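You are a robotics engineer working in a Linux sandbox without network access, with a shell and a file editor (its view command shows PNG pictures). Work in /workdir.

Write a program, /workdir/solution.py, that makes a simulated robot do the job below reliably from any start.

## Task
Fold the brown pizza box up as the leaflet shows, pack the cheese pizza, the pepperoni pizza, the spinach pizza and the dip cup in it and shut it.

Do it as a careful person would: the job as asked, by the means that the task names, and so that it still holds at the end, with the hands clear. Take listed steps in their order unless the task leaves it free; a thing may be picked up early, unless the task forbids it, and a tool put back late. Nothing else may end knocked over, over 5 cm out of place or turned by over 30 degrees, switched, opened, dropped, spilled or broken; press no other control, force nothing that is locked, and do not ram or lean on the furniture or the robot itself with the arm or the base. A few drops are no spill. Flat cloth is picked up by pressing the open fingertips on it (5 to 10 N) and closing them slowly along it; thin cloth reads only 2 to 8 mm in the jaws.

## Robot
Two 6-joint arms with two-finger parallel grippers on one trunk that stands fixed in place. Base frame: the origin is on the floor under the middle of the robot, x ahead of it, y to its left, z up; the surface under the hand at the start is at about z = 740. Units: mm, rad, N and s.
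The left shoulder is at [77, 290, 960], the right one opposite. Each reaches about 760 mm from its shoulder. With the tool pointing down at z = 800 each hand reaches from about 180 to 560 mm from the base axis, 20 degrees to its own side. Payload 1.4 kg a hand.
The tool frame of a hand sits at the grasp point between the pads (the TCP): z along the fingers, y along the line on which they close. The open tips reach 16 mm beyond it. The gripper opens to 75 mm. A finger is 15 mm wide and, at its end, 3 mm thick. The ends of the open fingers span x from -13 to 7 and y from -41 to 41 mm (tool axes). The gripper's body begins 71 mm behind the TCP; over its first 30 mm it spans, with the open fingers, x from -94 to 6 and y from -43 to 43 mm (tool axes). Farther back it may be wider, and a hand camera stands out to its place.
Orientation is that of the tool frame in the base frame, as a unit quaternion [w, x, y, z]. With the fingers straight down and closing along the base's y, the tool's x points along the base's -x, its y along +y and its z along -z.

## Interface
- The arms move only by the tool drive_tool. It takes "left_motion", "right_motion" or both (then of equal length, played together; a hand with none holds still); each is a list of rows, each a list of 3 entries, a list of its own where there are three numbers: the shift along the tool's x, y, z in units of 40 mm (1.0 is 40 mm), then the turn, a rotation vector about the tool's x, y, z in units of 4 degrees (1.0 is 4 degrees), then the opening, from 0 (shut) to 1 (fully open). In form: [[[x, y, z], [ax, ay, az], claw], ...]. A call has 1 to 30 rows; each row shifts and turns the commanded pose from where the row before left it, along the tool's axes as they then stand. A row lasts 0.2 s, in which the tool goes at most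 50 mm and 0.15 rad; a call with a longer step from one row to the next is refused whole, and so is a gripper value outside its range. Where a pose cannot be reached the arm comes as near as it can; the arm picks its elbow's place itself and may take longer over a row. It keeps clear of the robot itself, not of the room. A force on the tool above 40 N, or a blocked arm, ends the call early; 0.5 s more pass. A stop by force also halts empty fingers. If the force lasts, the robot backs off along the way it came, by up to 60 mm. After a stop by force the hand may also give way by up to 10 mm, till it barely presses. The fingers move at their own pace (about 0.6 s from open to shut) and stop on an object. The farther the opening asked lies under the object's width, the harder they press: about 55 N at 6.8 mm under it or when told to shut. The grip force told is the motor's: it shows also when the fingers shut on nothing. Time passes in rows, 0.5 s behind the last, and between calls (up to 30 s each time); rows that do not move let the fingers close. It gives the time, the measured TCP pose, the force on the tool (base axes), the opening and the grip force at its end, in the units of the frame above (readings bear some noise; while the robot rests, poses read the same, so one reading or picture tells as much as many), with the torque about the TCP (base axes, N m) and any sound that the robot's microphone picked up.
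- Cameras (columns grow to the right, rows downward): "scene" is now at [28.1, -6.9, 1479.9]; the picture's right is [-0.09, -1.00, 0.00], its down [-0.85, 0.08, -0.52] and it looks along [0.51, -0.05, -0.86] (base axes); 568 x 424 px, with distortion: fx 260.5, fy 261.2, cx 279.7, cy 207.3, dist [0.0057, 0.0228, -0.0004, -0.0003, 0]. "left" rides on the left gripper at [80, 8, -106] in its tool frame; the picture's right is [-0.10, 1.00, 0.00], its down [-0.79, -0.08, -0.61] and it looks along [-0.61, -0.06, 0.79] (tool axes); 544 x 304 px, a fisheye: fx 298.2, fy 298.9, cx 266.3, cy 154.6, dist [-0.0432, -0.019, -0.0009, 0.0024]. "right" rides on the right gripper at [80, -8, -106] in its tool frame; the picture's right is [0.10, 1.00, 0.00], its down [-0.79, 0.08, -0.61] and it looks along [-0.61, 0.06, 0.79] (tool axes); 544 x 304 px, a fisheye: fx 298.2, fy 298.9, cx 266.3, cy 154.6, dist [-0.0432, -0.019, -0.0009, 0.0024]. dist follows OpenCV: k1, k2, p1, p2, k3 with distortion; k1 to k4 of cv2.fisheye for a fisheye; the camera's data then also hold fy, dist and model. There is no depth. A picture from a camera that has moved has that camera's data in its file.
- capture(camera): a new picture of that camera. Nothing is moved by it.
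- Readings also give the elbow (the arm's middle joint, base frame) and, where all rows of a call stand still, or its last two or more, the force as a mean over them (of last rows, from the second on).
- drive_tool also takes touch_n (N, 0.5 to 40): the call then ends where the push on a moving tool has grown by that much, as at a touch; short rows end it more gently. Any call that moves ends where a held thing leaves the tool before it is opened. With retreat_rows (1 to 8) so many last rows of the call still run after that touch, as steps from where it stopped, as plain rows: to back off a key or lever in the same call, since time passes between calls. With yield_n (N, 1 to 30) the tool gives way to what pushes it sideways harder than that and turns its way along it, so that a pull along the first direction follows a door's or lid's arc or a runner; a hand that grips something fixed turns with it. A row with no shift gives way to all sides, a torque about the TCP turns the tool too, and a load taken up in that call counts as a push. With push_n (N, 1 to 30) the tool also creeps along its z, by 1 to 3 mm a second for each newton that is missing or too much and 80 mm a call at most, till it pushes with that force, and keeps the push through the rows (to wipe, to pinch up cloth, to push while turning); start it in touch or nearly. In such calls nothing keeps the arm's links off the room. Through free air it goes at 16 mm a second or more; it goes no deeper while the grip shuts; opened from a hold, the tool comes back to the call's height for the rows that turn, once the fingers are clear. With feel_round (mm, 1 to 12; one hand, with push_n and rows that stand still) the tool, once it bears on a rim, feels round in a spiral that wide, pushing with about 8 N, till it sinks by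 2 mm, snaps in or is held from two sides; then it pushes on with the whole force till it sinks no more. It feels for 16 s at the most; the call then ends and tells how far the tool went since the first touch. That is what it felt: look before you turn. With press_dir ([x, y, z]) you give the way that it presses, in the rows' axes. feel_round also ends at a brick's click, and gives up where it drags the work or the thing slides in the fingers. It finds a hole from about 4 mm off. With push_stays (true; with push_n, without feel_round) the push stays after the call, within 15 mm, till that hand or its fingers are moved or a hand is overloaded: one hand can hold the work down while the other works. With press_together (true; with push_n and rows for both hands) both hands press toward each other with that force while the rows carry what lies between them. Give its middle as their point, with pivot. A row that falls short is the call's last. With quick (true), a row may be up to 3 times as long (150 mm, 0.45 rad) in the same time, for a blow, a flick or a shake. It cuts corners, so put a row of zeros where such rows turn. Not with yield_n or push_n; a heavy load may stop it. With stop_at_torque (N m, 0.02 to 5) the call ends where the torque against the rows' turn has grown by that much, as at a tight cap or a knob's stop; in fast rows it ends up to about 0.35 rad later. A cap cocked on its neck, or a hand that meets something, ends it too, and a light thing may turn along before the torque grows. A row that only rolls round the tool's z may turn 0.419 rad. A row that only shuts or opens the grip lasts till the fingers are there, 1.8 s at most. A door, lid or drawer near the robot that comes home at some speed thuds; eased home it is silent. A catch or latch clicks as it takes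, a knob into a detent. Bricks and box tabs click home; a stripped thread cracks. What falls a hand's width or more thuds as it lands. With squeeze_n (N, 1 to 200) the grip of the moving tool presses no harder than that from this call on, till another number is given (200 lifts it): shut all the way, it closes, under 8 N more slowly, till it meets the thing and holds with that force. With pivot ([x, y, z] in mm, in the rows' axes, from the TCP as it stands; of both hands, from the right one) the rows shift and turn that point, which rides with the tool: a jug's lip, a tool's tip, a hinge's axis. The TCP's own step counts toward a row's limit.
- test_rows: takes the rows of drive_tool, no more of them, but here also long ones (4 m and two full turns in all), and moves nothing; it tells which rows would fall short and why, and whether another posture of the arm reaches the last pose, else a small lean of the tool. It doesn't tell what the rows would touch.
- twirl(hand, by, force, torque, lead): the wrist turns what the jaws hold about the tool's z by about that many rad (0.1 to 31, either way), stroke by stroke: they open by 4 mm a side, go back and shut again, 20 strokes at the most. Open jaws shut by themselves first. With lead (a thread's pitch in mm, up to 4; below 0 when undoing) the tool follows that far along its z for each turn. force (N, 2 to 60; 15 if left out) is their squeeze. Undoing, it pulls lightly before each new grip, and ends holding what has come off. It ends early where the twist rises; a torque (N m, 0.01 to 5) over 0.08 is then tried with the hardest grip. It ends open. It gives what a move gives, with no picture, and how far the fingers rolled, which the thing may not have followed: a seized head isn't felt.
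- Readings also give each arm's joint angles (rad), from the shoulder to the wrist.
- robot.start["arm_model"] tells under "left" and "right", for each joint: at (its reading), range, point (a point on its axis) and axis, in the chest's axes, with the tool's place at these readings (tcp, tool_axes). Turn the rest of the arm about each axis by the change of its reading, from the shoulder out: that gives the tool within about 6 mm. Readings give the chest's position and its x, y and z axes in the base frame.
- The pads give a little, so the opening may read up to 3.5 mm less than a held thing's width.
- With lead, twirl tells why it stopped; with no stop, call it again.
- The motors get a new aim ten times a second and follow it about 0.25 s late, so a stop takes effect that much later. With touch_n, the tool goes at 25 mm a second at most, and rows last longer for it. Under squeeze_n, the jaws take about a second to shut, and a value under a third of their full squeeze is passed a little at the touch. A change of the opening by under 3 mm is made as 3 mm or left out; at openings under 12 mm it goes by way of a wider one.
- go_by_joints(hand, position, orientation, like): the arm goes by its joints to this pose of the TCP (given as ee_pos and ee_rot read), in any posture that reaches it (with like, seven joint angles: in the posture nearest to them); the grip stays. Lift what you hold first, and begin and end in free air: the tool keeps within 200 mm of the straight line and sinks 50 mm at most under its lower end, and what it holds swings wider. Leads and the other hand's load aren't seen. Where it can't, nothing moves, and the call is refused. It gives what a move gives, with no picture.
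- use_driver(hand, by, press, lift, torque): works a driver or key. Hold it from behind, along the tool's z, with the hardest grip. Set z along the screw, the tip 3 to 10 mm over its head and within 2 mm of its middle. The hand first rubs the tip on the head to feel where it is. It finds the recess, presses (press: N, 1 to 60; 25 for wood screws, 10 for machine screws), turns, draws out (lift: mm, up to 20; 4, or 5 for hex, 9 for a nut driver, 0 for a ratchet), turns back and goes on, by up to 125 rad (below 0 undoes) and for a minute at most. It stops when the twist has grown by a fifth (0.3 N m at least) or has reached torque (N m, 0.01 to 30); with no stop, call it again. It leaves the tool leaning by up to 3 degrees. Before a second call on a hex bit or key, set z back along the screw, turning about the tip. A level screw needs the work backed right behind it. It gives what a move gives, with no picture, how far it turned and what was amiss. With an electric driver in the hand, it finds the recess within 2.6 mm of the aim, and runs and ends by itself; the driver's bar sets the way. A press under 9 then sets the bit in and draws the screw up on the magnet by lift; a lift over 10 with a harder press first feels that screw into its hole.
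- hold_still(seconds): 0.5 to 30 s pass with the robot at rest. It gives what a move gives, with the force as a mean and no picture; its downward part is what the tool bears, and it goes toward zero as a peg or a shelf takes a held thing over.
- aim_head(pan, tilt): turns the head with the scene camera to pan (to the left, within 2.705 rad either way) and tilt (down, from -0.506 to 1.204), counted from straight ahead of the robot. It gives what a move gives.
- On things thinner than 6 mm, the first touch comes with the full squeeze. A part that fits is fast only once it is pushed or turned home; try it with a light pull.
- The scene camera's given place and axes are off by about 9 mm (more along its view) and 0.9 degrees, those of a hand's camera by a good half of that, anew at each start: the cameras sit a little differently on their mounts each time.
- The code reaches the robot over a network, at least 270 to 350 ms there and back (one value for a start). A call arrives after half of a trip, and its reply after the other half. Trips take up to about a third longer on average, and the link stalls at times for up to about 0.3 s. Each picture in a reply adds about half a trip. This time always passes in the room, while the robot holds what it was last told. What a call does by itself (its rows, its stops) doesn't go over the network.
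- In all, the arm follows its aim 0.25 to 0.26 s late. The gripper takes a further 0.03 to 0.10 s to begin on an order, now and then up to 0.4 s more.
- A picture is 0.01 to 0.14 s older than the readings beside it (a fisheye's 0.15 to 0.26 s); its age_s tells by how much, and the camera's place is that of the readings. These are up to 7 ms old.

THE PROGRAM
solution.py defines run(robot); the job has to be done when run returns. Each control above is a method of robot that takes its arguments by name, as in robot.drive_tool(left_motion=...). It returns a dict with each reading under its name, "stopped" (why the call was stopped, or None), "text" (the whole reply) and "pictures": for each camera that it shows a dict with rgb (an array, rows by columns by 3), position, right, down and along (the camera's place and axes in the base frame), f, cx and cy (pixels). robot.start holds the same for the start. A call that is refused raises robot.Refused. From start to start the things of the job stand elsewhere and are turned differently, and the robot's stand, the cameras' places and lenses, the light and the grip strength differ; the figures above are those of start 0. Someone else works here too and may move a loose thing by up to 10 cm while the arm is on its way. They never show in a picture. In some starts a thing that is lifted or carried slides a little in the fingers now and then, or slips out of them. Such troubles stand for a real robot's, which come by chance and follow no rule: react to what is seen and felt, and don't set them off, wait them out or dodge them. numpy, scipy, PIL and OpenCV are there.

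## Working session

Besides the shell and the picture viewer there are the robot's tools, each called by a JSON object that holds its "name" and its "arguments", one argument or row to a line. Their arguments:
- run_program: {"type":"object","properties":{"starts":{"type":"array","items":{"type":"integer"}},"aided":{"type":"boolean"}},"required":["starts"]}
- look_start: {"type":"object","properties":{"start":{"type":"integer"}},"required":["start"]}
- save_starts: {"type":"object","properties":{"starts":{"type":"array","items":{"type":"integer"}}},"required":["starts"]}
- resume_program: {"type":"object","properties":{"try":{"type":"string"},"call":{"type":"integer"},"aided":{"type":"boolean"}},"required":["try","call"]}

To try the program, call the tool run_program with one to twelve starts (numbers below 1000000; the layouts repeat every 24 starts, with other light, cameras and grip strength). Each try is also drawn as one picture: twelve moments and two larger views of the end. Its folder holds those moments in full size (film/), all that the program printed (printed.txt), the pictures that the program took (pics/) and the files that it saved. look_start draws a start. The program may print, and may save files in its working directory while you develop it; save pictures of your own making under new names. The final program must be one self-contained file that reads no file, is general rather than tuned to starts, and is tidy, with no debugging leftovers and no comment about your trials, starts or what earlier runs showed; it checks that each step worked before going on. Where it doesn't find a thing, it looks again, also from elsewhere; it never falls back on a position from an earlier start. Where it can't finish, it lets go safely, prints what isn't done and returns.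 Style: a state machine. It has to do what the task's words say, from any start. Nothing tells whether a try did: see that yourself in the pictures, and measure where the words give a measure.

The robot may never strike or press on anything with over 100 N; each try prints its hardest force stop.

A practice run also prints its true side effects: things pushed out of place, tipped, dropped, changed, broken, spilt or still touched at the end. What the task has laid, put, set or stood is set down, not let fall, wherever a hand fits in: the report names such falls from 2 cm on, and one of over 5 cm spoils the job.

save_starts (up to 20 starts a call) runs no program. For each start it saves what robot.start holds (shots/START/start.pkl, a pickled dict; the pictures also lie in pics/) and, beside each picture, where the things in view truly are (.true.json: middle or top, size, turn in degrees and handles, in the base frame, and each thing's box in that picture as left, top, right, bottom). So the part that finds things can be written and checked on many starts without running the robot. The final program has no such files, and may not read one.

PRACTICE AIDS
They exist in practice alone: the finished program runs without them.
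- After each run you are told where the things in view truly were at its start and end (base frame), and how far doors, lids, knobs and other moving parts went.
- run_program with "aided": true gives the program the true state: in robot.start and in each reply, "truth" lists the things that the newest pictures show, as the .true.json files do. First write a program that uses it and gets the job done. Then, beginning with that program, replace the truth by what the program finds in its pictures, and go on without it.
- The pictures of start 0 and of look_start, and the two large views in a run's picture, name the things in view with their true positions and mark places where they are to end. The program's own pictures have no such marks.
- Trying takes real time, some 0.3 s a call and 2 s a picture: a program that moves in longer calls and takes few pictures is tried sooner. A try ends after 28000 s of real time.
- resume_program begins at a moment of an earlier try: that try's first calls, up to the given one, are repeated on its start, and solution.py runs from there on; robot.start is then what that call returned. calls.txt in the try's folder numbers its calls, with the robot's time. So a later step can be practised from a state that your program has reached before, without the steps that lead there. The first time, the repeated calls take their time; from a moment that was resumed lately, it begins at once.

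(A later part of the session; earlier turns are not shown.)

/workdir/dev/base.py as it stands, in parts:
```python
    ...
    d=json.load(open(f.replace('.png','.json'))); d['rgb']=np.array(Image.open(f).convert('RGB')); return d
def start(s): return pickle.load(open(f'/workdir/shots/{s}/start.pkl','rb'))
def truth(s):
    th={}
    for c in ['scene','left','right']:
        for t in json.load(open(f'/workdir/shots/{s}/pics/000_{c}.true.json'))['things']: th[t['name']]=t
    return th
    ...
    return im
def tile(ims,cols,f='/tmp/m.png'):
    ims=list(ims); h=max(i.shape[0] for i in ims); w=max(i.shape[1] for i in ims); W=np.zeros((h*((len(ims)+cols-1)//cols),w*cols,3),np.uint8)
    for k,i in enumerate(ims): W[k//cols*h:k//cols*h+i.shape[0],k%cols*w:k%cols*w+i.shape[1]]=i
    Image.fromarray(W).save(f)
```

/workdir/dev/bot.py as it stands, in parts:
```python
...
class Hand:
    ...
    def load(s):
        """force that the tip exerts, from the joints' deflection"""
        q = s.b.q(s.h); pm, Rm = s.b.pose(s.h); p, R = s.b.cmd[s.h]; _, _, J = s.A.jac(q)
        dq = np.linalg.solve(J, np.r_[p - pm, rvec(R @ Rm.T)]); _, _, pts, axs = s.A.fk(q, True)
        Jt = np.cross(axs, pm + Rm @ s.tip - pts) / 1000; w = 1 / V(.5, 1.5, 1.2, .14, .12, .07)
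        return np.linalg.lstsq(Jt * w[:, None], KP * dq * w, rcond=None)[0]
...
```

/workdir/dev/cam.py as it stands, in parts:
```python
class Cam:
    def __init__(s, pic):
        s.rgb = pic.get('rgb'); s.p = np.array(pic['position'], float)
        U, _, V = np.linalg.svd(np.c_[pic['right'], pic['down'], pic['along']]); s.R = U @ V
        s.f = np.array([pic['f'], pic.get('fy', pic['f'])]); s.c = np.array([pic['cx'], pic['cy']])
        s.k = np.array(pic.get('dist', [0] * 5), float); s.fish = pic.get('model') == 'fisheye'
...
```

```bash
mkdir -p /workdir/src; cd /workdir/src; cat > a_geometry.py <<'E'
"""Folds the brown pizza box up, packs three pizzas and the dip cup in it and shuts it. Units: mm, N, degrees unless named rad."""
import itertools

import cv2
import numpy as np
from scipy.spatial.transform import Rotation

X, Y, Z = np.eye(3)
HANDS = ('left', 'right')
TABLE = 740.


class Trouble(Exception):
    """A step did not go as it should."""


def V(*values):
    return np.array(values, float)


def norm(v):
    return np.linalg.norm(v, axis=-1)


def unit(v):
    v = np.asarray(v, float)
    return v / (norm(v)[..., None] + 1e-12)


def spin(axis, rad):
    """Rotation matrices about one axis, for an angle or an array of angles."""
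    k = np.cross(np.eye(3), unit(axis))
    rad = np.asarray(rad, float)[..., None, None]
    return np.eye(3) + np.sin(rad) * k + (1 - np.cos(rad)) * (k @ k)


def rot(axis, degrees):
    return spin(axis, np.radians(degrees))


def rotvec(R):
    return Rotation.from_matrix(R).as_rotvec()


def rotmat(w):
    return Rotation.from_rotvec(w).as_matrix()


def apply(R, v):
    return (R @ np.asarray(v, float)[..., None])[..., 0]


def frame(z, x):
    """Axes with z as given and x as near to the given x as can be."""
    z = unit(z)
    x = unit(x - z * np.dot(x, z))
    return np.c_[x, np.cross(z, x), z]
E
cat > b_arm.py <<'E'


# ---------------------------------------------------------------- the arms' geometry

WRIST = V(-44, 0, -166)                          # where the last two joint axes meet, in tool axes
TIPS = V(2, 0, 16)                               # the end of the shut fingers
STIFFNESS = V(290, 400, 260, 20, 18, 8)          # of the joints, N m / rad
LOWEST = np.radians([-150, -88, 22, -88, -88, -118])
HIGHEST = np.radians([150, 118, 175, 88, 88, 118])


class Arm:
    """Closed-form kinematics of one arm. Joints: swing, shoulder, elbow, wrist pitch, wrist tilt, roll (rad); all take arrays."""
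    UPPER, FORE, DROP, BEND = 264., 252.2, 74., np.radians(13.77)

    def __init__(self, side):
        self.side = side
        self.base = V(60, 300 * side, 960)

    def links(self, q):
        """Axes of the upper arm, forearm, wrist link and tool, and the places of shoulder, elbow, wrist pitch, wrist and TCP."""
        q = np.moveaxis(np.asarray(q, float), -1, 0)
        swing = spin(Z, q[0])
        upper, fore, drop = (swing @ spin(Y, a) for a in (q[1], q[1] + q[2] - self.BEND, q[1] + q[2] + q[3]))
        tool = drop @ spin(X, q[4]) @ spin(Z, q[5])
        shoulder = self.base + 20 * swing[..., 0]
        elbow = shoulder + self.UPPER * upper[..., 2]
        pitch = elbow + self.FORE * fore[..., 2]
        wrist = pitch + self.DROP * drop[..., 2]
        return (upper, fore, drop, tool), (shoulder, elbow, pitch, wrist, wrist - tool @ WRIST)

    def pose(self, q):
        axes, places = self.links(q)
        return places[4], axes[3]

    def joints(self, p, R):
        """Joint angles for a pose of the TCP; NaN where it is too far."""
        w = p + R @ WRIST - self.base
        swing = np.arctan2(w[..., 1], w[..., 0])
        M = spin(Z, -swing) @ R
        pitch = np.arctan2(M[..., 0, 2], M[..., 2, 2]) % (2 * np.pi)
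        out, up = np.hypot(w[..., 0], w[..., 1]) - 20 - self.DROP * np.sin(pitch), w[..., 2] - self.DROP * np.cos(pitch)
        c = (out ** 2 + up ** 2 - self.UPPER ** 2 - self.FORE ** 2) / (2 * self.UPPER * self.FORE)
        bend = np.arccos(np.where(abs(c) <= 1, c, np.nan))
        shoulder = np.arctan2(out, up) - np.arctan2(self.FORE * np.sin(bend), self.UPPER + self.FORE * np.cos(bend))
        elbow = bend + self.BEND
        return np.stack([swing, shoulder, elbow, pitch - shoulder - elbow, -np.arcsin(np.clip(M[..., 1, 2], -1, 1)),
                         np.arctan2(M[..., 1, 0], M[..., 1, 1])], -1)

    def jacobian(self, q, point):
        """How a point of the tool moves (mm) and how the tool turns (rad) for each rad of each joint."""
        (upper, _, drop, tool), (shoulder, elbow, pitch, wrist, _) = self.links(q)
        axes = np.array([Z, upper[:, 1], upper[:, 1], upper[:, 1], drop[:, 0], tool[:, 2]])
        return np.r_[np.cross(axes, point - np.array([self.base, shoulder, elbow, pitch, wrist, wrist])).T, axes.T]


def slack(q):
    """Degrees left to the nearest joint limit; very negative out of reach."""
    return np.nan_to_num(np.degrees(np.minimum(q - LOWEST, HIGHEST - q).min(-1)), nan=-999)
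E
cat > /tmp/a.py <<'E'
import pickle,re
for f in ('a_geometry','b_arm'): exec(open(f'/workdir/src/{f}.py').read())
from scipy.optimize import least_squares
np.set_printoptions(precision=1,suppress=True,linewidth=200)
A={'left':Arm(1),'right':Arm(-1)}
data=pickle.load(open('/workdir/runs/029_start4/data.pkl','rb'))
for h,(p,R),q,_,_ in data[:2]+data[16:18]:
    g=A[h].joints(p,R); print(h,np.degrees(g),np.degrees(q),abs(A[h].pose(g)[0]-p).max())
L=pickle.load(open('/workdir/runs/020_start4/pair.pkl','rb')); D=[]
for h,q,cmd,g,o,go,Ro,ps,qs,txt in L:
    k=re.search(r'row (\d+): the arm would meet the other arm; short by ([\d.]+) mm and ([\d.]+)',txt)
    if not k or int(k[1])<4 or float(k[3])>.02 or float(k[2])>16: continue
    if int(re.search(r'row (\d+)',txt)[1])!=int(k[1]): continue
    i=int(k[1])-2; pb=ps[i]+unit(ps[0]-ps[1])*float(k[2])
    d={h:(A[h].joints(*cmd),g),o:(A[o].joints(pb,Ro),go)}; D.append(np.r_[d['left'][0],d['left'][1],d['right'][0],d['right'][1]])
D=np.array(D); D=D[np.isfinite(D).all(1)]; print(D.shape)
FR=[]
for h,q,g in (('left',D[:,:6],D[:,6]),('right',D[:,7:13],D[:,13])):
    ax,pl=A[h].links(q); FR.append(([(pl[4],ax[3]),(pl[3],ax[2]),(pl[2],ax[1])],g))
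init=[(0,[0,3,8,12,37]),(0,[-8,10,-25,16,37]),(0,[-15,18,-55,18,37]),(0,[-60,18,-55,18,37]),(0,[-100,25,-73,18,5]),(0,[-15,22,-95,18,0]),(0,[-50,20,-125,24,0]),(0,[81,14,-120,20,0]),(0,[40,14,-107,18,0]),
 (1,[-70,12,0,28,0]),(1,[0,18,0,30,0]),(1,[30,8,0,20,0]),(1,[-50,10,-60,25,0]),(2,[0,25,0,35,0]),(2,[0,10,-70,35,0]),(2,[0,10,-140,30,0])]
fr=[a for a,b in init]
def cen(x,s):
    C=[];r=[];idx=[]
    for k,(f,a) in enumerate(zip(fr,x.reshape(-1,5))):
        o,R=FR[s][0][f]; g=FR[s][1]
        for sg in (1,-1): C.append(o+apply(R,np.c_[a[0]+0*g,sg*(a[1]+a[4]*g*(f==0)),a[2]+0*g])); r.append(a[3]); idx.append(k)
    return np.stack(C,1),np.array(r),np.array(idx)
def dist(x,T,cnt=False):
    C0,r0,idx=cen(x,0);C1,r1,_=cen(x,1)
    d=(np.sqrt(np.maximum((C0**2).sum(2)[:,:,None]+(C1**2).sum(2)[:,None]-2*C0@C1.transpose(0,2,1),0))-r0[:,None]-r1).reshape(len(C0),-1); m=d.min(1)
    if cnt: k=d.argmin(1); return np.bincount(np.r_[idx[k//len(r0)],idx[k%len(r0)]],minlength=len(fr))
    return m-T*np.log(np.exp(-(d-m[:,None])/T).sum(1))
x0=np.array([b for a,b in init],float).ravel(); x=x0.copy()
for T in (2,.5):
    x=least_squares(lambda x:np.r_[dist(x,T),(x-x0)*np.tile([.4,.4,.4,.6,2],len(fr))],x,loss='soft_l1',f_scale=4,max_nfev=15).x
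print(np.c_[fr,x.reshape(-1,5),dist(x,1,True)].round().astype(int).tolist()); print(np.percentile(dist(x,.01),[1,5,25,50,75,95,99]))
L=pickle.load(open('/workdir/runs/014_start12/selfcol.pkl','rb')); Q=[];F=[]
for R,ps,qs,txt in L:
    k=re.search(r'row (\d+): the arm would meet the robot.s body; short by ([\d.]+) mm and ([\d.]+)',txt)
    if not k or int(k[1])<3 or float(k[3])>.02 or float(k[2])>16 or int(re.search(r'row (\d+)',txt)[1])!=int(k[1]): continue
    Q.append(A['right'].joints(ps[int(k[1])-1]+unit(ps[0]-ps[1])*float(k[2]),R))
Q=np.array(Q); Q=Q[np.isfinite(Q).all(1)]; ax,pl=A['right'].links(Q); FR=[([(pl[4],ax[3]),(pl[3],ax[2]),(pl[2],ax[1])],np.ones(len(Q)))]
C,r,idx=cen(x,0)
def body(u):
    plate=np.hypot(np.maximum(C[...,0]-u[0],0),np.maximum(abs(C[...,2]-u[1])-u[2],0))-r
    post=np.hypot(np.maximum(np.hypot(C[...,0]-60,C[...,1]+300)-u[3],0),np.maximum(abs(C[...,2]-u[4])-u[5],0))-r
    return np.minimum(plate,post).min(1)
u=least_squares(body,V(165,822,22,70,900,80),loss='soft_l1',f_scale=3).x; print(len(Q),u,np.percentile(body(u),[1,5,25,50,75,95,99]))
E
python3 /tmp/a.py
```

```text
right [40.4 38.1 91.6 18.7  9.9 16.2] [40.4 38.  91.7 18.7 99.9 16.1] 1.7437287169741467e-09
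right [42.5 44.5 75.2 49.4 18.4 24.2] [ 42.5  44.5  75.2  49.3 108.4  24.2] 1.7350885173073038e-09
left [-49.7  43.6  74.   56.6 -14.3 -23.9] [ 49.7  43.6  73.9  56.7 104.3  23.9] 1.726448317640461e-09
left [-35.6  32.7  99.2  37.8  19.1 -75.3] [35.6 32.7 99.1 38.  70.9 75.2] 1.6316334949806333e-09
(512, 14)
[[0, -17, 0, 8, 8, 37, 25], [0, -5, 18, -24, 7, 37, 29], [0, 2, 29, -67, 3, 37, 26], [0, -84, 31, -58, 8, 36, 73], [0, -96, 26, -76, 5, 5, 48], [0, -22, 35, -95, 6, 0, 27], [0, -49, 11, -146, 19, 2, 43], [0, 90, 3, -127, 9, -2, 64], [0, 36, 22, -115, 3, 0, 20], [1, -73, 9, 9, 25, 0, 281], [1, -11, 7, -16, 31, 0, 74], [1, 19, 10, 3, 13, 0, 11], [1, -72, 8, -25, 25, 0, 146], [2, 3, 5, 0, 45, 0, 124], [2, -17, 0, -53, 42, 0, 24], [2, -1, 2, -148, 31, 0, 9]]
[-8.1 -5.7 -2.1 -0.   2.3  6.2 11. ]
236 [164.4 831.1  36.6  69.3 956.8  32.1] [-9.1 -8.  -3.9 -1.9  3.2 13.3 16.8]
```

```bash
cd /workdir/src; python3 - <<'E'
s=open('b_arm.py').read()
s=s.replace('''

def slack(q):''','''
    def balls(self, q, grip, table):
        """Centres and radii of the balls in a table like GUARD."""
        (_, fore, drop, tool), (_, _, pitch, wrist, tcp) = self.links(q)
        link = np.tile(table[:, 0].astype(int), 2)
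        half = table[:, 1:4] + np.outer(table[:, 5] * grip, Y)
        axes, origins = np.stack([tool, drop, fore], -3), np.stack([tcp, wrist, pitch], -2)
        return origins[..., link, :] + apply(axes[..., link, :, :], np.r_[half, half * [1, -1, 1]]), np.tile(table[:, 4], 2)


# Pairs of balls, left and right of a link (0 tool, 1 wrist link, 2 forearm): link, x, y, z, radius, more y with open fingers.
# GUARD is what the robot keeps clear of itself, HULL what must not touch the room; HULL leaves the fingertips out.
GUARD = V([0, -17, 0, 8, 8, 37], [0, -5, 18, -24, 7, 37], [0, 2, 29, -67, 3, 37], [0, -84, 31, -58, 8, 36], [0, -96, 26, -76, 5, 5],
          [0, -22, 35, -95, 6, 0], [0, -49, 11, -146, 19, 2], [0, 90, 3, -127, 9, 0], [0, 80, 8, -104, 14, 0], [0, 36, 22, -115, 3, 0],
          [1, -73, 9, 9, 25, 0], [1, -11, 7, -16, 31, 0], [1, 19, 10, 3, 13, 0], [1, -72, 8, -25, 25, 0],
          [2, 3, 5, 0, 45, 0], [2, -17, 0, -53, 42, 0], [2, -1, 2, -148, 31, 0])
HULL = V([0, -20, 4, -12, 3, 37], [0, 0, 4, -12, 6, 37], [0, -10, 9, -30, 6, 37], [0, -45, 8, -42, 5, 37], [0, 0, 18, -50, 7, 37],
         [0, -40, 18, -60, 7, 37], [0, -88, 12, -66, 7, 28], [0, -85, 35, -82, 10, 0], [0, -44, 35, -82, 10, 0], [0, -3, 35, -82, 10, 0],
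         [0, -44, 10, -120, 28, 0], [0, 80, 12, -108, 24, 0], [0, 40, 10, -108, 14, 0], *GUARD[GUARD[:, 0] > 0])


def gap(a, b):
    """The least gap between the balls a (with any leading axes) and all of the balls b."""
    centres, radii = b[0].reshape(-1, 3), np.broadcast_to(b[1], b[0].shape[:-1]).ravel()
    squares = (a[0] ** 2).sum(-1)[..., None] + (centres ** 2).sum(-1) - 2 * a[0] @ centres.T
    return ((np.sqrt(np.maximum(squares, 0)) - radii).min(-1) - a[1]).min(-1)


def body_gap(balls):
    """The least gap to the plate that carries the arms and to their mounts."""
    (x, y, z), radii = np.moveaxis(balls[0], -1, 0), balls[1]
    plate = np.hypot(np.maximum(x - 164, 0), np.maximum(abs(z - 831) - 37, 0))
    mounts = np.hypot(np.maximum(np.hypot(x - 60, abs(y) - 300) - 69, 0), np.maximum(abs(z - 930) - 60, 0))
    return (np.minimum(plate, mounts) - radii).min(-1)


def plumb(x, tip=TIPS, down=-Z):
    """Tool axes that put this point of the tool straight below the wrist, with the tool's x toward x."""
    return frame(down, x) @ frame(tip - WRIST, X).T


def slack(q):''')
open('b_arm.py','w').write(s)
E
cat > c_box.py <<'E'


# ---------------------------------------------------------------- the box

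CARD = 3.


def mirrored(half):
    return half + [(-x, y) for x, y in half[::-1]]


def blank():
    """The panels: parent, a point of the crease, the way out from it, outline. Flat, from the base's middle, y toward the lid."""
    panels = {'base': (None, (0, 0), (0, 1), mirrored([(91.5, -96.6), (91.5, 96.6)])),
              'front wall': ('base', (0, -96.6), (0, -1), mirrored([(93, -144.5), (93, -96.6)])),
              'wall top': ('front wall', (0, -144.5), (0, -1), mirrored([(89, -151.5), (89, -144.5)])),
              'inner wall': ('wall top', (0, -151.5), (0, -1), mirrored([(86.4, -195.7), (89, -151.5)])),
              'back wall': ('base', (0, 96.6), (0, 1), mirrored([(92, 96.6), (92, 144.4)])),
              'lid': ('back wall', (0, 144.4), (0, 1), mirrored([(87, 144.4), (87, 327.7)])),
              'flap': ('lid', (0, 327.7), (0, 1), mirrored([(82.5, 327.7), (70.7, 367)]))}
    for end, sign in (('near ', -1), ('far ', 1)):
        for name, parent, at, out, outline in (
                ('side', 'base', (91.5, 0), (1, 0), [(91.5, -93), (140, -93), (140, 93), (91.5, 93)]),
                ('front ear', end + 'side', (0, -93), (0, -1), [(94.5, -151.7), (128, -151.7), (138, -131), (138, -93), (94.5, -93)]),
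                ('back ear', end + 'side', (0, 93), (0, 1), [(94.5, 93), (138, 93), (138, 130), (128, 148), (94.5, 148)]),
                ('tab', 'inner wall', (0, -195.7), (0, -1), [(34, -198.7), (66, -198.7), (68, -195.7), (32, -195.7)]),
                ('wing', 'lid', (87, 0), (1, 0), [(87, 150), (97, 152), (108, 161), (119, 177), (127.7, 198), (127.7, 304.5), (87, 321.3)])):
            panels[end + name] = (parent, (sign * at[0], at[1]), (sign * out[0], out[1]), [(sign * x, y) for x, y in outline[::sign]])
    return {name: (parent, V(*at, 0), V(*out, 0), V(*outline)) for name, (parent, at, out, outline) in panels.items()}


PANELS = blank()
NAMES = list(PANELS)


def within(name, flat):
    """Which of the flat points lie on that panel."""
    corners = PANELS[name][3]
    sides = np.roll(corners, -1, 0) - corners
    return ((flat[:, None, 1] - corners[:, 1]) * sides[:, 0] - (flat[:, None, 0] - corners[:, 0]) * sides[:, 1] > 0).all(1)


def borders(pitch=4.):
    """Points along the panels' borders: panel, place, direction, outward normal, and whether it is a cut edge."""
    rows = []
    for i, name in enumerate(NAMES):
        corners = PANELS[name][3]
        for a, b in zip(corners, np.roll(corners, -1, 0)):
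            t, n = unit(b - a), int(norm(b - a) / pitch)
            rows += [(i, *(a + (b - a) * (k + .5) / n), 0, *t, 0, t[1], -t[0], 0) for k in range(n)]
    rows = np.array(rows)
    cut = ~np.any([within(name, rows[:, 1:4] + .3 * rows[:, 7:]) for name in NAMES], 0)
    return rows[:, 0].astype(int), rows[:, 1:4], rows[:, 4:7], rows[:, 7:], cut


class Box:
    """Where the box's base lies and how far each crease is folded. Its x points away from the robot, its y to the lid."""
    OWNER, POINT, ALONG, OUT, CUT = borders()

    def __init__(self, x, y, yaw, lid_side, angles=None):
        self.centre, self.yaw, self.lid_side = V(x, y, TABLE), yaw, lid_side
        self.angles = dict(angles or dict.fromkeys(NAMES, 0.))

    def moved(self, x, y, yaw):
        return Box(x, y, yaw, self.lid_side, self.angles)

    def folded(self, angles):
        return Box(*self.centre[:2], self.yaw, self.lid_side, {**self.angles, **angles})

    @property
    def axes(self):
        return rot(Z, self.yaw) * [1, self.lid_side, 1]

    def at(self, x, y, z=0.):
        return self.centre + self.axes @ V(x, y, z)

    def frames(self):
        """For each panel the axes and origin that take it from the flat blank to its place."""
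        frames = {None: (self.axes, self.centre + Z * CARD / 2)}
        for name, (parent, at, out, _) in PANELS.items():
            (R, origin), fold = frames[parent], rot(np.cross(out, Z), self.angles[name])
            frames[name] = (R @ fold, origin + R @ (at - fold @ at))
        return [frames[name] for name in NAMES]

    def place(self, name, flat):
        """Where a point of a panel is; flat z counts from the card's middle toward the box's inside."""
        R, origin = self.frames()[NAMES.index(name)]
        return origin + R @ flat

    def ways(self, name):
        """A panel's way out from its crease, and its normal toward the box's inside."""
        R = self.frames()[NAMES.index(name)][0]
        return R @ PANELS[name][2], R[:, 2]

    def rim(self):
        """The border points in place, with their direction, outward normal and their panel's normal."""
        R, origin = (np.array(part)[self.OWNER] for part in zip(*self.frames()))
        return apply(R, self.POINT) + origin, apply(R, self.ALONG), apply(R, self.OUT), R[:, :, 2]

    def hits(self, eye, points):
        """For each point and panel, the share of the way from the eye to the point at which that ray meets the panel."""
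        share = np.full((len(points), len(NAMES)), np.inf)
        for i, (R, origin) in enumerate(self.frames()):
            start, ray = (eye - origin) @ R, (points - eye) @ R
            k = -start[2] / np.where(abs(ray[:, 2]) < 1e-6, 1e-6, ray[:, 2])
            met = within(NAMES[i], start + ray * k[:, None]) & (k > 0)
            share[met, i] = k[met]
        return share
E
cat > d_vision.py <<'E'


# ---------------------------------------------------------------- pictures

def sample(image, uv):
    uv = np.asarray(uv, np.float32)
    return cv2.remap(image, uv[..., 0], uv[..., 1], cv2.INTER_LINEAR, borderMode=cv2.BORDER_REPLICATE)


class View:
    """A picture with its camera's place and lens."""

    def __init__(self, picture):
        self.rgb = picture['rgb']
        self.p = V(*picture['position'])
        self.R = Rotation.from_matrix(np.c_[picture['right'], picture['down'], picture['along']]).as_matrix()
        self.f, self.c = V(picture['f'], picture.get('fy', picture['f'])), V(picture['cx'], picture['cy'])
        self.dist, self.fisheye = V(*picture.get('dist', [0] * 5)), picture.get('model') == 'fisheye'
        rgb = cv2.GaussianBlur(self.rgb.astype(np.float32), (0, 0), .7) + 6
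        self.light = np.log(rgb.mean(2))
        self.brown = np.log(rgb[..., 0] / rgb[..., 1])
        black = ((rgb.max(2) < 81) & (np.ptp(rgb, axis=2) < 14)).astype(np.uint8)
        self.hidden = cv2.dilate(cv2.morphologyEx(black, cv2.MORPH_OPEN, np.ones((4, 4))), np.ones((7, 7))).astype(np.float32)

    def pixels(self, points):
        """Pixels of points given in the camera's axes."""
        k, xy = self.dist, points[..., :2]
        if self.fisheye:
            r = norm(xy) + 1e-9
            angle = np.minimum(np.arctan2(r, points[..., 2]), 1.45)
            return xy * (angle * np.polyval([*k[3::-1], 1], angle ** 2) / r)[..., None] * self.f + self.c
        xy = xy / np.maximum(points[..., 2:], 1e-3)
        r2 = (xy ** 2).sum(-1)[..., None]
        slant = 2 * xy * (xy @ k[3:1:-1])[..., None] + r2 * k[3:1:-1]
        return (xy * np.polyval([k[4], k[1], k[0], 1], r2) + slant) * self.f + self.c

    def project(self, points):
        return self.pixels((points - self.p) @ self.R)

    def rays(self, uv):
        K = V([self.f[0], 0, self.c[0]], [0, self.f[1], self.c[1]], [0, 0, 1])
        undo = cv2.fisheye.undistortPoints if self.fisheye else cv2.undistortPoints
        xy = undo(np.asarray(uv, float).reshape(-1, 1, 2), K, self.dist[:4] if self.fisheye else self.dist)[:, 0]
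        return unit(np.c_[xy, np.ones(len(xy))]) @ self.R.T

    def shows(self, points, margin=4):
        uv = self.project(points)
        ahead = unit(points - self.p) @ self.R[:, 2] > .3
        return ahead & (uv > margin).all(-1) & (uv < V(*self.rgb.shape[1::-1]) - 1 - margin).all(-1)

    def outline(self, box):
        """The box's cut edges in view: their indices, which face bounds each, pixels, outward normals in the picture,
        and whether card lies behind them."""
        index = np.flatnonzero(box.CUT)
        point, along, out, normal = (part[index] for part in box.rim())
        ray = unit(point - self.p)
        away = unit(np.cross(along, ray))
        away *= np.sign((away * out).sum(1))[:, None]
        face = np.sign((away * normal).sum(1)) * CARD / 2
        point = point + normal * face[:, None]
        uv = self.project(point)
        across = unit(self.project(point + along) - uv)[:, ::-1] * [1, -1]
        across *= np.sign((across * (self.project(point + away) - uv)).sum(1))[:, None]
        before, behind = box.hits(self.p, point), box.hits(self.p, point + 5 * away)
        own = np.arange(len(index)), box.OWNER[index]
        before[own] = behind[own] = np.inf
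        seen = (before.min(1) > .985) & self.shows(point) & (abs((along * ray).sum(1)) < .95) & (sample(self.hidden, uv[None])[0] == 0)
        return index[seen], face[seen], uv[seen], across[seen], np.isfinite(behind).any(1)[seen]

    def steps(self, uv, across, reach):
        """How far along each normal the step from card to table lies, and whether there is one."""
        offsets = np.arange(-reach - 2, reach + 2.1, .5)
        line = uv[:, None] + across[:, None] * offsets[:, None]
        brown, offsets = sample(self.brown, line), offsets[4:-4]
        step = (brown[:, :-8] - brown[:, 8:]) * (sample(self.hidden, line[:, 4:-4]) == 0) * (brown[:, :-8] > 0)
        best = (step * (1 - .3 * (offsets / reach) ** 2)).argmax(1)
        top = step[np.arange(len(best)), best]
        weight = np.maximum(step - .6 * top[:, None], 0) * (abs(offsets - offsets[best][:, None]) < 3)
        return (weight * offsets).sum(1) / (weight.sum(1) + 1e-9), (top > .2) & (best > 0) & (best < len(offsets) - 1)

    def register(self, box, doubt, free=(), skip=(), reaches=(32, 20, 12, 7, 4, 3)):
        """Moves the camera, within the covariance doubt (mm, degrees), and the free creases till the box's outline lies on the
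        picture's. Gives the share of the outline that does, the camera's move and the doubt that is left."""
        p0, R0, move = self.p, self.R, np.zeros(6)
        prior = np.diag(np.r_[np.zeros(6), [1 / 10 ** 2] * len(free)])
        prior[:6, :6] = np.linalg.inv(doubt)
        for reach in reaches:
            index, face, uv, across, backed = self.outline(box)
            keep = ~backed & ~np.isin(box.OWNER[index], [NAMES.index(name) for name in skip])
            if keep.sum() < 20:
                return 0., move, doubt
            index, face, uv, across = index[keep], face[keep], uv[keep], across[keep]
            offset, found = self.steps(uv, across, reach)
            goal = uv + across * offset[:, None]

            def points(box):
                point, _, _, normal = box.rim()
                return point[index] + normal[index] * face[:, None]

            def miss(point, p, R):
                return ((self.pixels((point - p) @ R) - goal) * across).sum(1)

            for scale in np.maximum(reach * V(.6, .3, .2, .12), .5):
                point = points(box)
                error = miss(point, self.p, self.R)
                J = np.c_[(*(miss(point, self.p + axis, self.R) - error for axis in np.eye(3)),
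                           *(10 * (miss(point, self.p, rot(axis, .1) @ self.R) - error) for axis in np.eye(3)),
                           *(5 * (miss(points(box.folded({name: box.angles[name] + .2})), self.p, self.R) - error) for name in free))]
                weight = found / (1 + (error / scale) ** 2) ** 2 / (4 * scale ** 2)
                known = J.T @ (J * weight[:, None]) + prior
                change = -np.linalg.solve(known, J.T @ (weight * error) + prior[:, :6] @ move)
                move = move + change[:6]
                self.p, self.R = p0 + move[:3], rotmat(np.radians(move[3:])) @ R0
                for name, turn in zip(free, change[6:]):
                    box.angles[name] += turn
        return (found & (abs(error) < 1.2)).mean(), move, np.linalg.inv(known)[:6, :6]

    def camera_shift(self, p, R):
        """How far (tool axes) a hand's camera sits from its given place, from the open fingers' tips in its picture."""
        tips, seen = p + V([6, -39.5, 16], [6, 39.5, 16]) @ R.T, []
        for u, v in self.project(tips).round().astype(int):
            crop = cv2.resize(self.rgb[v - 22:v + 30, u - 26:u + 26].max(2), None, fx=4, fy=4, interpolation=cv2.INTER_CUBIC)
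            finger, ground = np.percentile(crop[-40:], 8), np.percentile(crop[:100], 30)
            if ground - finger < 35:
                return None
            _, label, stats, _ = cv2.connectedComponentsWithStats((crop < .55 * finger + .45 * ground).astype(np.uint8))
            rows, columns = np.nonzero(label == 1 + stats[1:, cv2.CC_STAT_AREA].argmax())
            apex = columns[rows < rows.min() + 10]
            if rows.min() < 8 or np.ptp(apex) > 44:
                return None
            seen.append((u - 26.5 + (apex.mean() + .5) / 4, v - 22.5 + rows.min() / 4))
        across = [np.eye(3) - np.outer(ray, ray) for ray in self.rays(seen)]
        return R.T @ (np.linalg.solve(sum(across), sum(A @ tip for A, tip in zip(across, tips))) - self.p)


class Plan:
    """The table from above, as a picture shows it."""
    CELL = 4.
    CORNER = V(100, -860)
    GRID = np.stack(np.meshgrid(np.arange(100, 1000, CELL), np.arange(-860, 860, CELL), [TABLE], indexing='ij'), -1)[:, :, 0]

    def __init__(self, view):
        self.view = view
        uv = view.project(self.GRID)
        self.rgb = sample(view.rgb, uv).astype(np.float32) + 6
        red, green, blue = np.moveaxis(np.log(self.rgb), -1, 0)
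        self.green = (green - red > .12) & (green - blue > .05)
        self.card = (red - green > .06) & (red - blue > .3)

    def cells(self, points):
        """Row and column of points, with fractions."""
        return (points[..., :2] - self.CORNER) / self.CELL

    def shadow(self, box):
        """The cells that the box covers in the picture."""
        mask, eye = np.zeros(self.green.shape, np.uint8), self.view.p
        for (R, origin), (*_, corners) in zip(box.frames(), PANELS.values()):
            ray = origin + corners @ R[:, :2].T - eye
            ground = eye + ray * (TABLE - eye[2]) / ray[:, 2:]
            cv2.fillPoly(mask, [(self.cells(ground)[:, ::-1] * 8).round().astype(np.int32)], 1, shift=3)
        return mask

    def search(self, boxes, span):
        """Of these boxes, each shifted by up to span, the one that best fits the card on the table."""
        evidence, n, best = self.card.astype(np.float32) - self.green, int(span / self.CELL), (-np.inf, None)
        for box in boxes:
            inside = self.shadow(box)
            pattern = inside.astype(np.float32) - 1.5 * (cv2.dilate(inside, np.ones((9, 9))) - inside)
            x, y, w, h = cv2.boundingRect((pattern != 0).astype(np.uint8))
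            score = cv2.matchTemplate(np.pad(evidence, n)[y:y + h + 2 * n, x:x + w + 2 * n], pattern[y:y + h, x:x + w], cv2.TM_CCORR)
            shift = (V(*np.unravel_index(score.argmax(), score.shape)) - n) * self.CELL
            best = max(best, (score.max(), box.moved(*(box.centre[:2] + shift), box.yaw)), key=lambda pair: pair[0])
        return best[1]

    def table_edge(self):
        """The x of the table top's near edge."""
        bright = self.rgb[..., 1] > .7 * np.percentile(self.rgb[..., 1][self.green], 30)
        top = cv2.morphologyEx((self.green & bright).astype(np.uint8), cv2.MORPH_OPEN, np.ones((3, 9)))[:, abs(self.GRID[0, :, 1]) < 520]
        return self.CORNER[0] + (np.percentile(top.argmax(0)[top.any(0)], 30) - .5) * self.CELL

    def room(self, box, edge):
        """For each cell, the distance to the nearest thing on the table other than the box."""
        things = ~self.green & (cv2.dilate(self.shadow(box), np.ones((5, 5))) == 0) & (self.GRID[..., 0] > edge + 12)
        things = cv2.morphologyEx(things.astype(np.uint8), cv2.MORPH_OPEN, np.ones((4, 4)))
        return cv2.distanceTransform(1 - things, cv2.DIST_L2, 5) * self.CELL
E
cat > /workdir/dev/off.py <<'E'
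import json, glob, pickle, time, os
from PIL import Image
for f in sorted(glob.glob('/workdir/src/[a-z]_*.py')): exec(open(f).read())
np.set_printoptions(precision=1, suppress=True, linewidth=200)
def loadpic(f):
    d=json.load(open(f.replace('.png','.json'))); d['rgb']=np.array(Image.open(f).convert('RGB')); return d
def start(s): return pickle.load(open(f'/workdir/shots/{s}/start.pkl','rb'))
def truth(s):
    th={}
    for c in ['scene','left','right']:
        for t in json.load(open(f'/workdir/shots/{s}/pics/000_{c}.true.json'))['things']: th[t['name']]=t
    return th
def truebox(t):
    y=t['yaw']; return Box(*t['centre'][:2],y,1) if abs(y)<90 else Box(*t['centre'][:2],y%360-180,-1)
def draw(v,box,sc=2):
    im=cv2.resize(v.rgb,None,fx=sc,fy=sc,interpolation=cv2.INTER_CUBIC); idx,face,uv,n,backed=v.outline(box)
    for p,k in zip(uv,backed): cv2.circle(im,(int((p[0]+.5)*sc),int((p[1]+.5)*sc)),1,(0,255,255) if k else (255,0,255),-1)
    return im
def tile(ims,cols,f='/tmp/m.png'):
    ims=list(ims); h=max(i.shape[0] for i in ims); w=max(i.shape[1] for i in ims); W=np.zeros((h*((len(ims)+cols-1)//cols),w*cols,3),np.uint8)
    for k,i in enumerate(ims): W[k//cols*h:k//cols*h+i.shape[0],k%cols*w:k%cols*w+i.shape[1]]=i
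    Image.fromarray(W).save(f)
E
cat > /tmp/a.py <<'E'
exec(open('/workdir/dev/off.py').read())
ims=[]
for s in range(24):
    tb=truebox(truth(s)['brown pizza box']); v=View(loadpic(f'/workdir/shots/{s}/pics/000_scene.png')); t0=time.time(); pl=Plan(v)
    b=pl.search([Box(450,-84*m,y,m) for m in (1,-1) for y in range(-88,91,4)],400); t1=time.time()-t0
    q,mv,_=v.register(b,np.diag(V(10,10,10,1,1,3)**2),reaches=(8,5,3,3))
    print(s,b.centre-tb.centre,b.yaw-tb.yaw,b.lid_side==tb.lid_side,round(q,2),mv,pl.table_edge(),round(t1,2))
    v=View(loadpic(f'/workdir/shots/{s}/pics/000_left.png')); st=start(s)
    if s<3: print(v.camera_shift(V(*st['left_ee_pos']),Rotation.from_quat(np.roll(st['left_ee_rot'],-1)).as_matrix()), v.register(tb,np.diag(V(10,10,10,3,3,3)**2))[:2])
E
python3 /tmp/a.py
```

```text
Traceback (most recent call last):
  File "/tmp/a.py", line 5, in <module>
    b=pl.search([Box(450,-84*m,y,m) for m in (1,-1) for y in range(-88,91,4)],400); t1=time.time()-t0
  File "<string>", line 170, in search
cv2.error: OpenCV(4.12.0) /io/opencv/modules/imgproc/src/templmatch.cpp:1168: error: (-215:Assertion failed) (depth == CV_8U || depth == CV_32F) && type == _templ.type() && _img.dims() <= 2 in function 'matchTemplate'
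```

```bash
cd /workdir/src; sed -i 's/pattern = inside.astype(np.float32) - 1.5 \* (cv2.dilate(inside, np.ones((9, 9))) - inside)/pattern = (inside - 1.5 * (cv2.dilate(inside, np.ones((9, 9))) - inside)).astype(np.float32)/' d_vision.py; python3 /tmp/a.py
```

```text
0 [-3. 11.  0.] -1.0 True 0.96 [-3.4  4.3 -0.4  0.4 -0.1 -1.2] 278.0 0.26
[-2.8 -2.4  3.2] (np.float64(0.9690402476780186), array([-4.7, -9.6, -9.6, -0.2, -3.3, -1.5]))
1 [ 3. 16.  0.] 1.0 True 0.94 [ 6.7 -5.1 -6.4 -0.   0.2  1.2] 278.0 0.25
[ 0.8  2.3 -1.8] (np.float64(0.9865319865319865), array([-12.3,  -2. ,  -4.1,  -2.2,  -3.8,  -0.1]))
2 [7. 0. 0.] -1.0 True 0.96 [ 5.   1.9 -3.1  0.1  0.2 -0.9] 238.0 0.25
[-0.2  0.1  0.4] (np.float64(0.9523809523809523), array([ 4.7, -6. ,  0.3,  1. ,  1.4,  0.4]))
3 [ -5. -22.   0.] 0.0 True 0.95 [ 3.8 -7.2 -9.7 -0.2 -0.2  1.1] 270.0 0.24
4 [-4.  4.  0.] -1.0 True 0.97 [-8.6  3.1 -9.   0.4 -0.6 -1.2] 282.0 0.25
5 [ -1. -21.   0.] 0.0 True 0.91 [ -0.5  -9.6 -10.    0.1  -0.2   0.5] 330.0 0.25
6 [-5.  0.  0.] 0.0 True 0.95 [-4.3  1.8 -3.7 -0.3 -0.4  0.2] 326.0 0.25
7 [ -4. -15.   0.] 1.0 True 0.74 [ 2.7 -4.2 -5.8 -0.1 -0.2  1. ] 274.0 0.25
8 [ 5. -1.  0.] -1.0 True 0.75 [-6.7 -4.  -1.3  0.6 -0.2 -0.8] 290.0 0.23
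9 [-6. 17.  0.] 0.0 True 0.63 [-3.6  1.2 -3.7 -0.  -0.3 -0.1] 326.0 0.23
10 [ 15. -22.   0.] 1.0 True 0.91 [ 23.9 -12.9 -37.1  -0.2  -0.1   0. ] 230.0 0.24
11 [-11.  -2.   0.] 0.0 True 0.84 [ -2.9  -2.6 -17.   -0.1  -0.6   0.6] 270.0 0.24
12 [6. 5. 0.] -1.0 True 0.85 [  3.   -1.2 -10.9   0.5  -0.1  -0.4] 286.0 0.23
13 [ 7. 20.  0.] 0.0 True 0.96 [-0.4  4.  -8.2 -0.1 -0.2 -0.3] 238.0 0.23
14 [  1. -18.   0.] 0.0 True 0.95 [ 1.4 -6.7 -4.5  0.4 -0.1  0. ] 278.0 0.23
15 [15.  0.  0.] 1.0 True 0.92 [ 3.2 -4.  -9.1 -0.3  0.1  1.3] 242.0 0.23
16 [ 7. -4.  0.] -2.0 True 0.96 [ 14.8  15.  -17.9  -0.2   0.   -1.7] 334.0 0.23
17 [22.  4.  0.] 2.0 True 0.96 [ 8.7 -5.3 -3.  -0.4  0.3  1.3] 346.0 0.23
18 [-4. 11.  0.] 2.0 True 0.85 [-2.4 -3.6  2.9 -0.2 -0.1  0.8] 222.0 0.23
19 [1. 2. 0.] 2.0 True 0.95 [-5.3 -3.7  1.1 -0.6 -0.1  1.3] 330.0 0.23
20 [-9. -3.  0.] -2.0 True 0.96 [-7.1 -0.3 -5.1  0.3 -0.6 -0.8] 218.0 0.23
21 [-10.  10.   0.] 1.0 True 0.97 [ 1.3 -1.   1.2 -0.1  0.2  0. ] 267.59999999999997 0.23
22 [ 9. -3.  0.] -2.0 True 0.96 [ 2.9  6.  -2.5  0.2  0.1 -1.6] 242.0 0.23
23 [11.  0.  0.] -1.0 True 0.95 [10.3  0.6 -8.8  0.7  0.5 -0.8] 290.0 0.23
```

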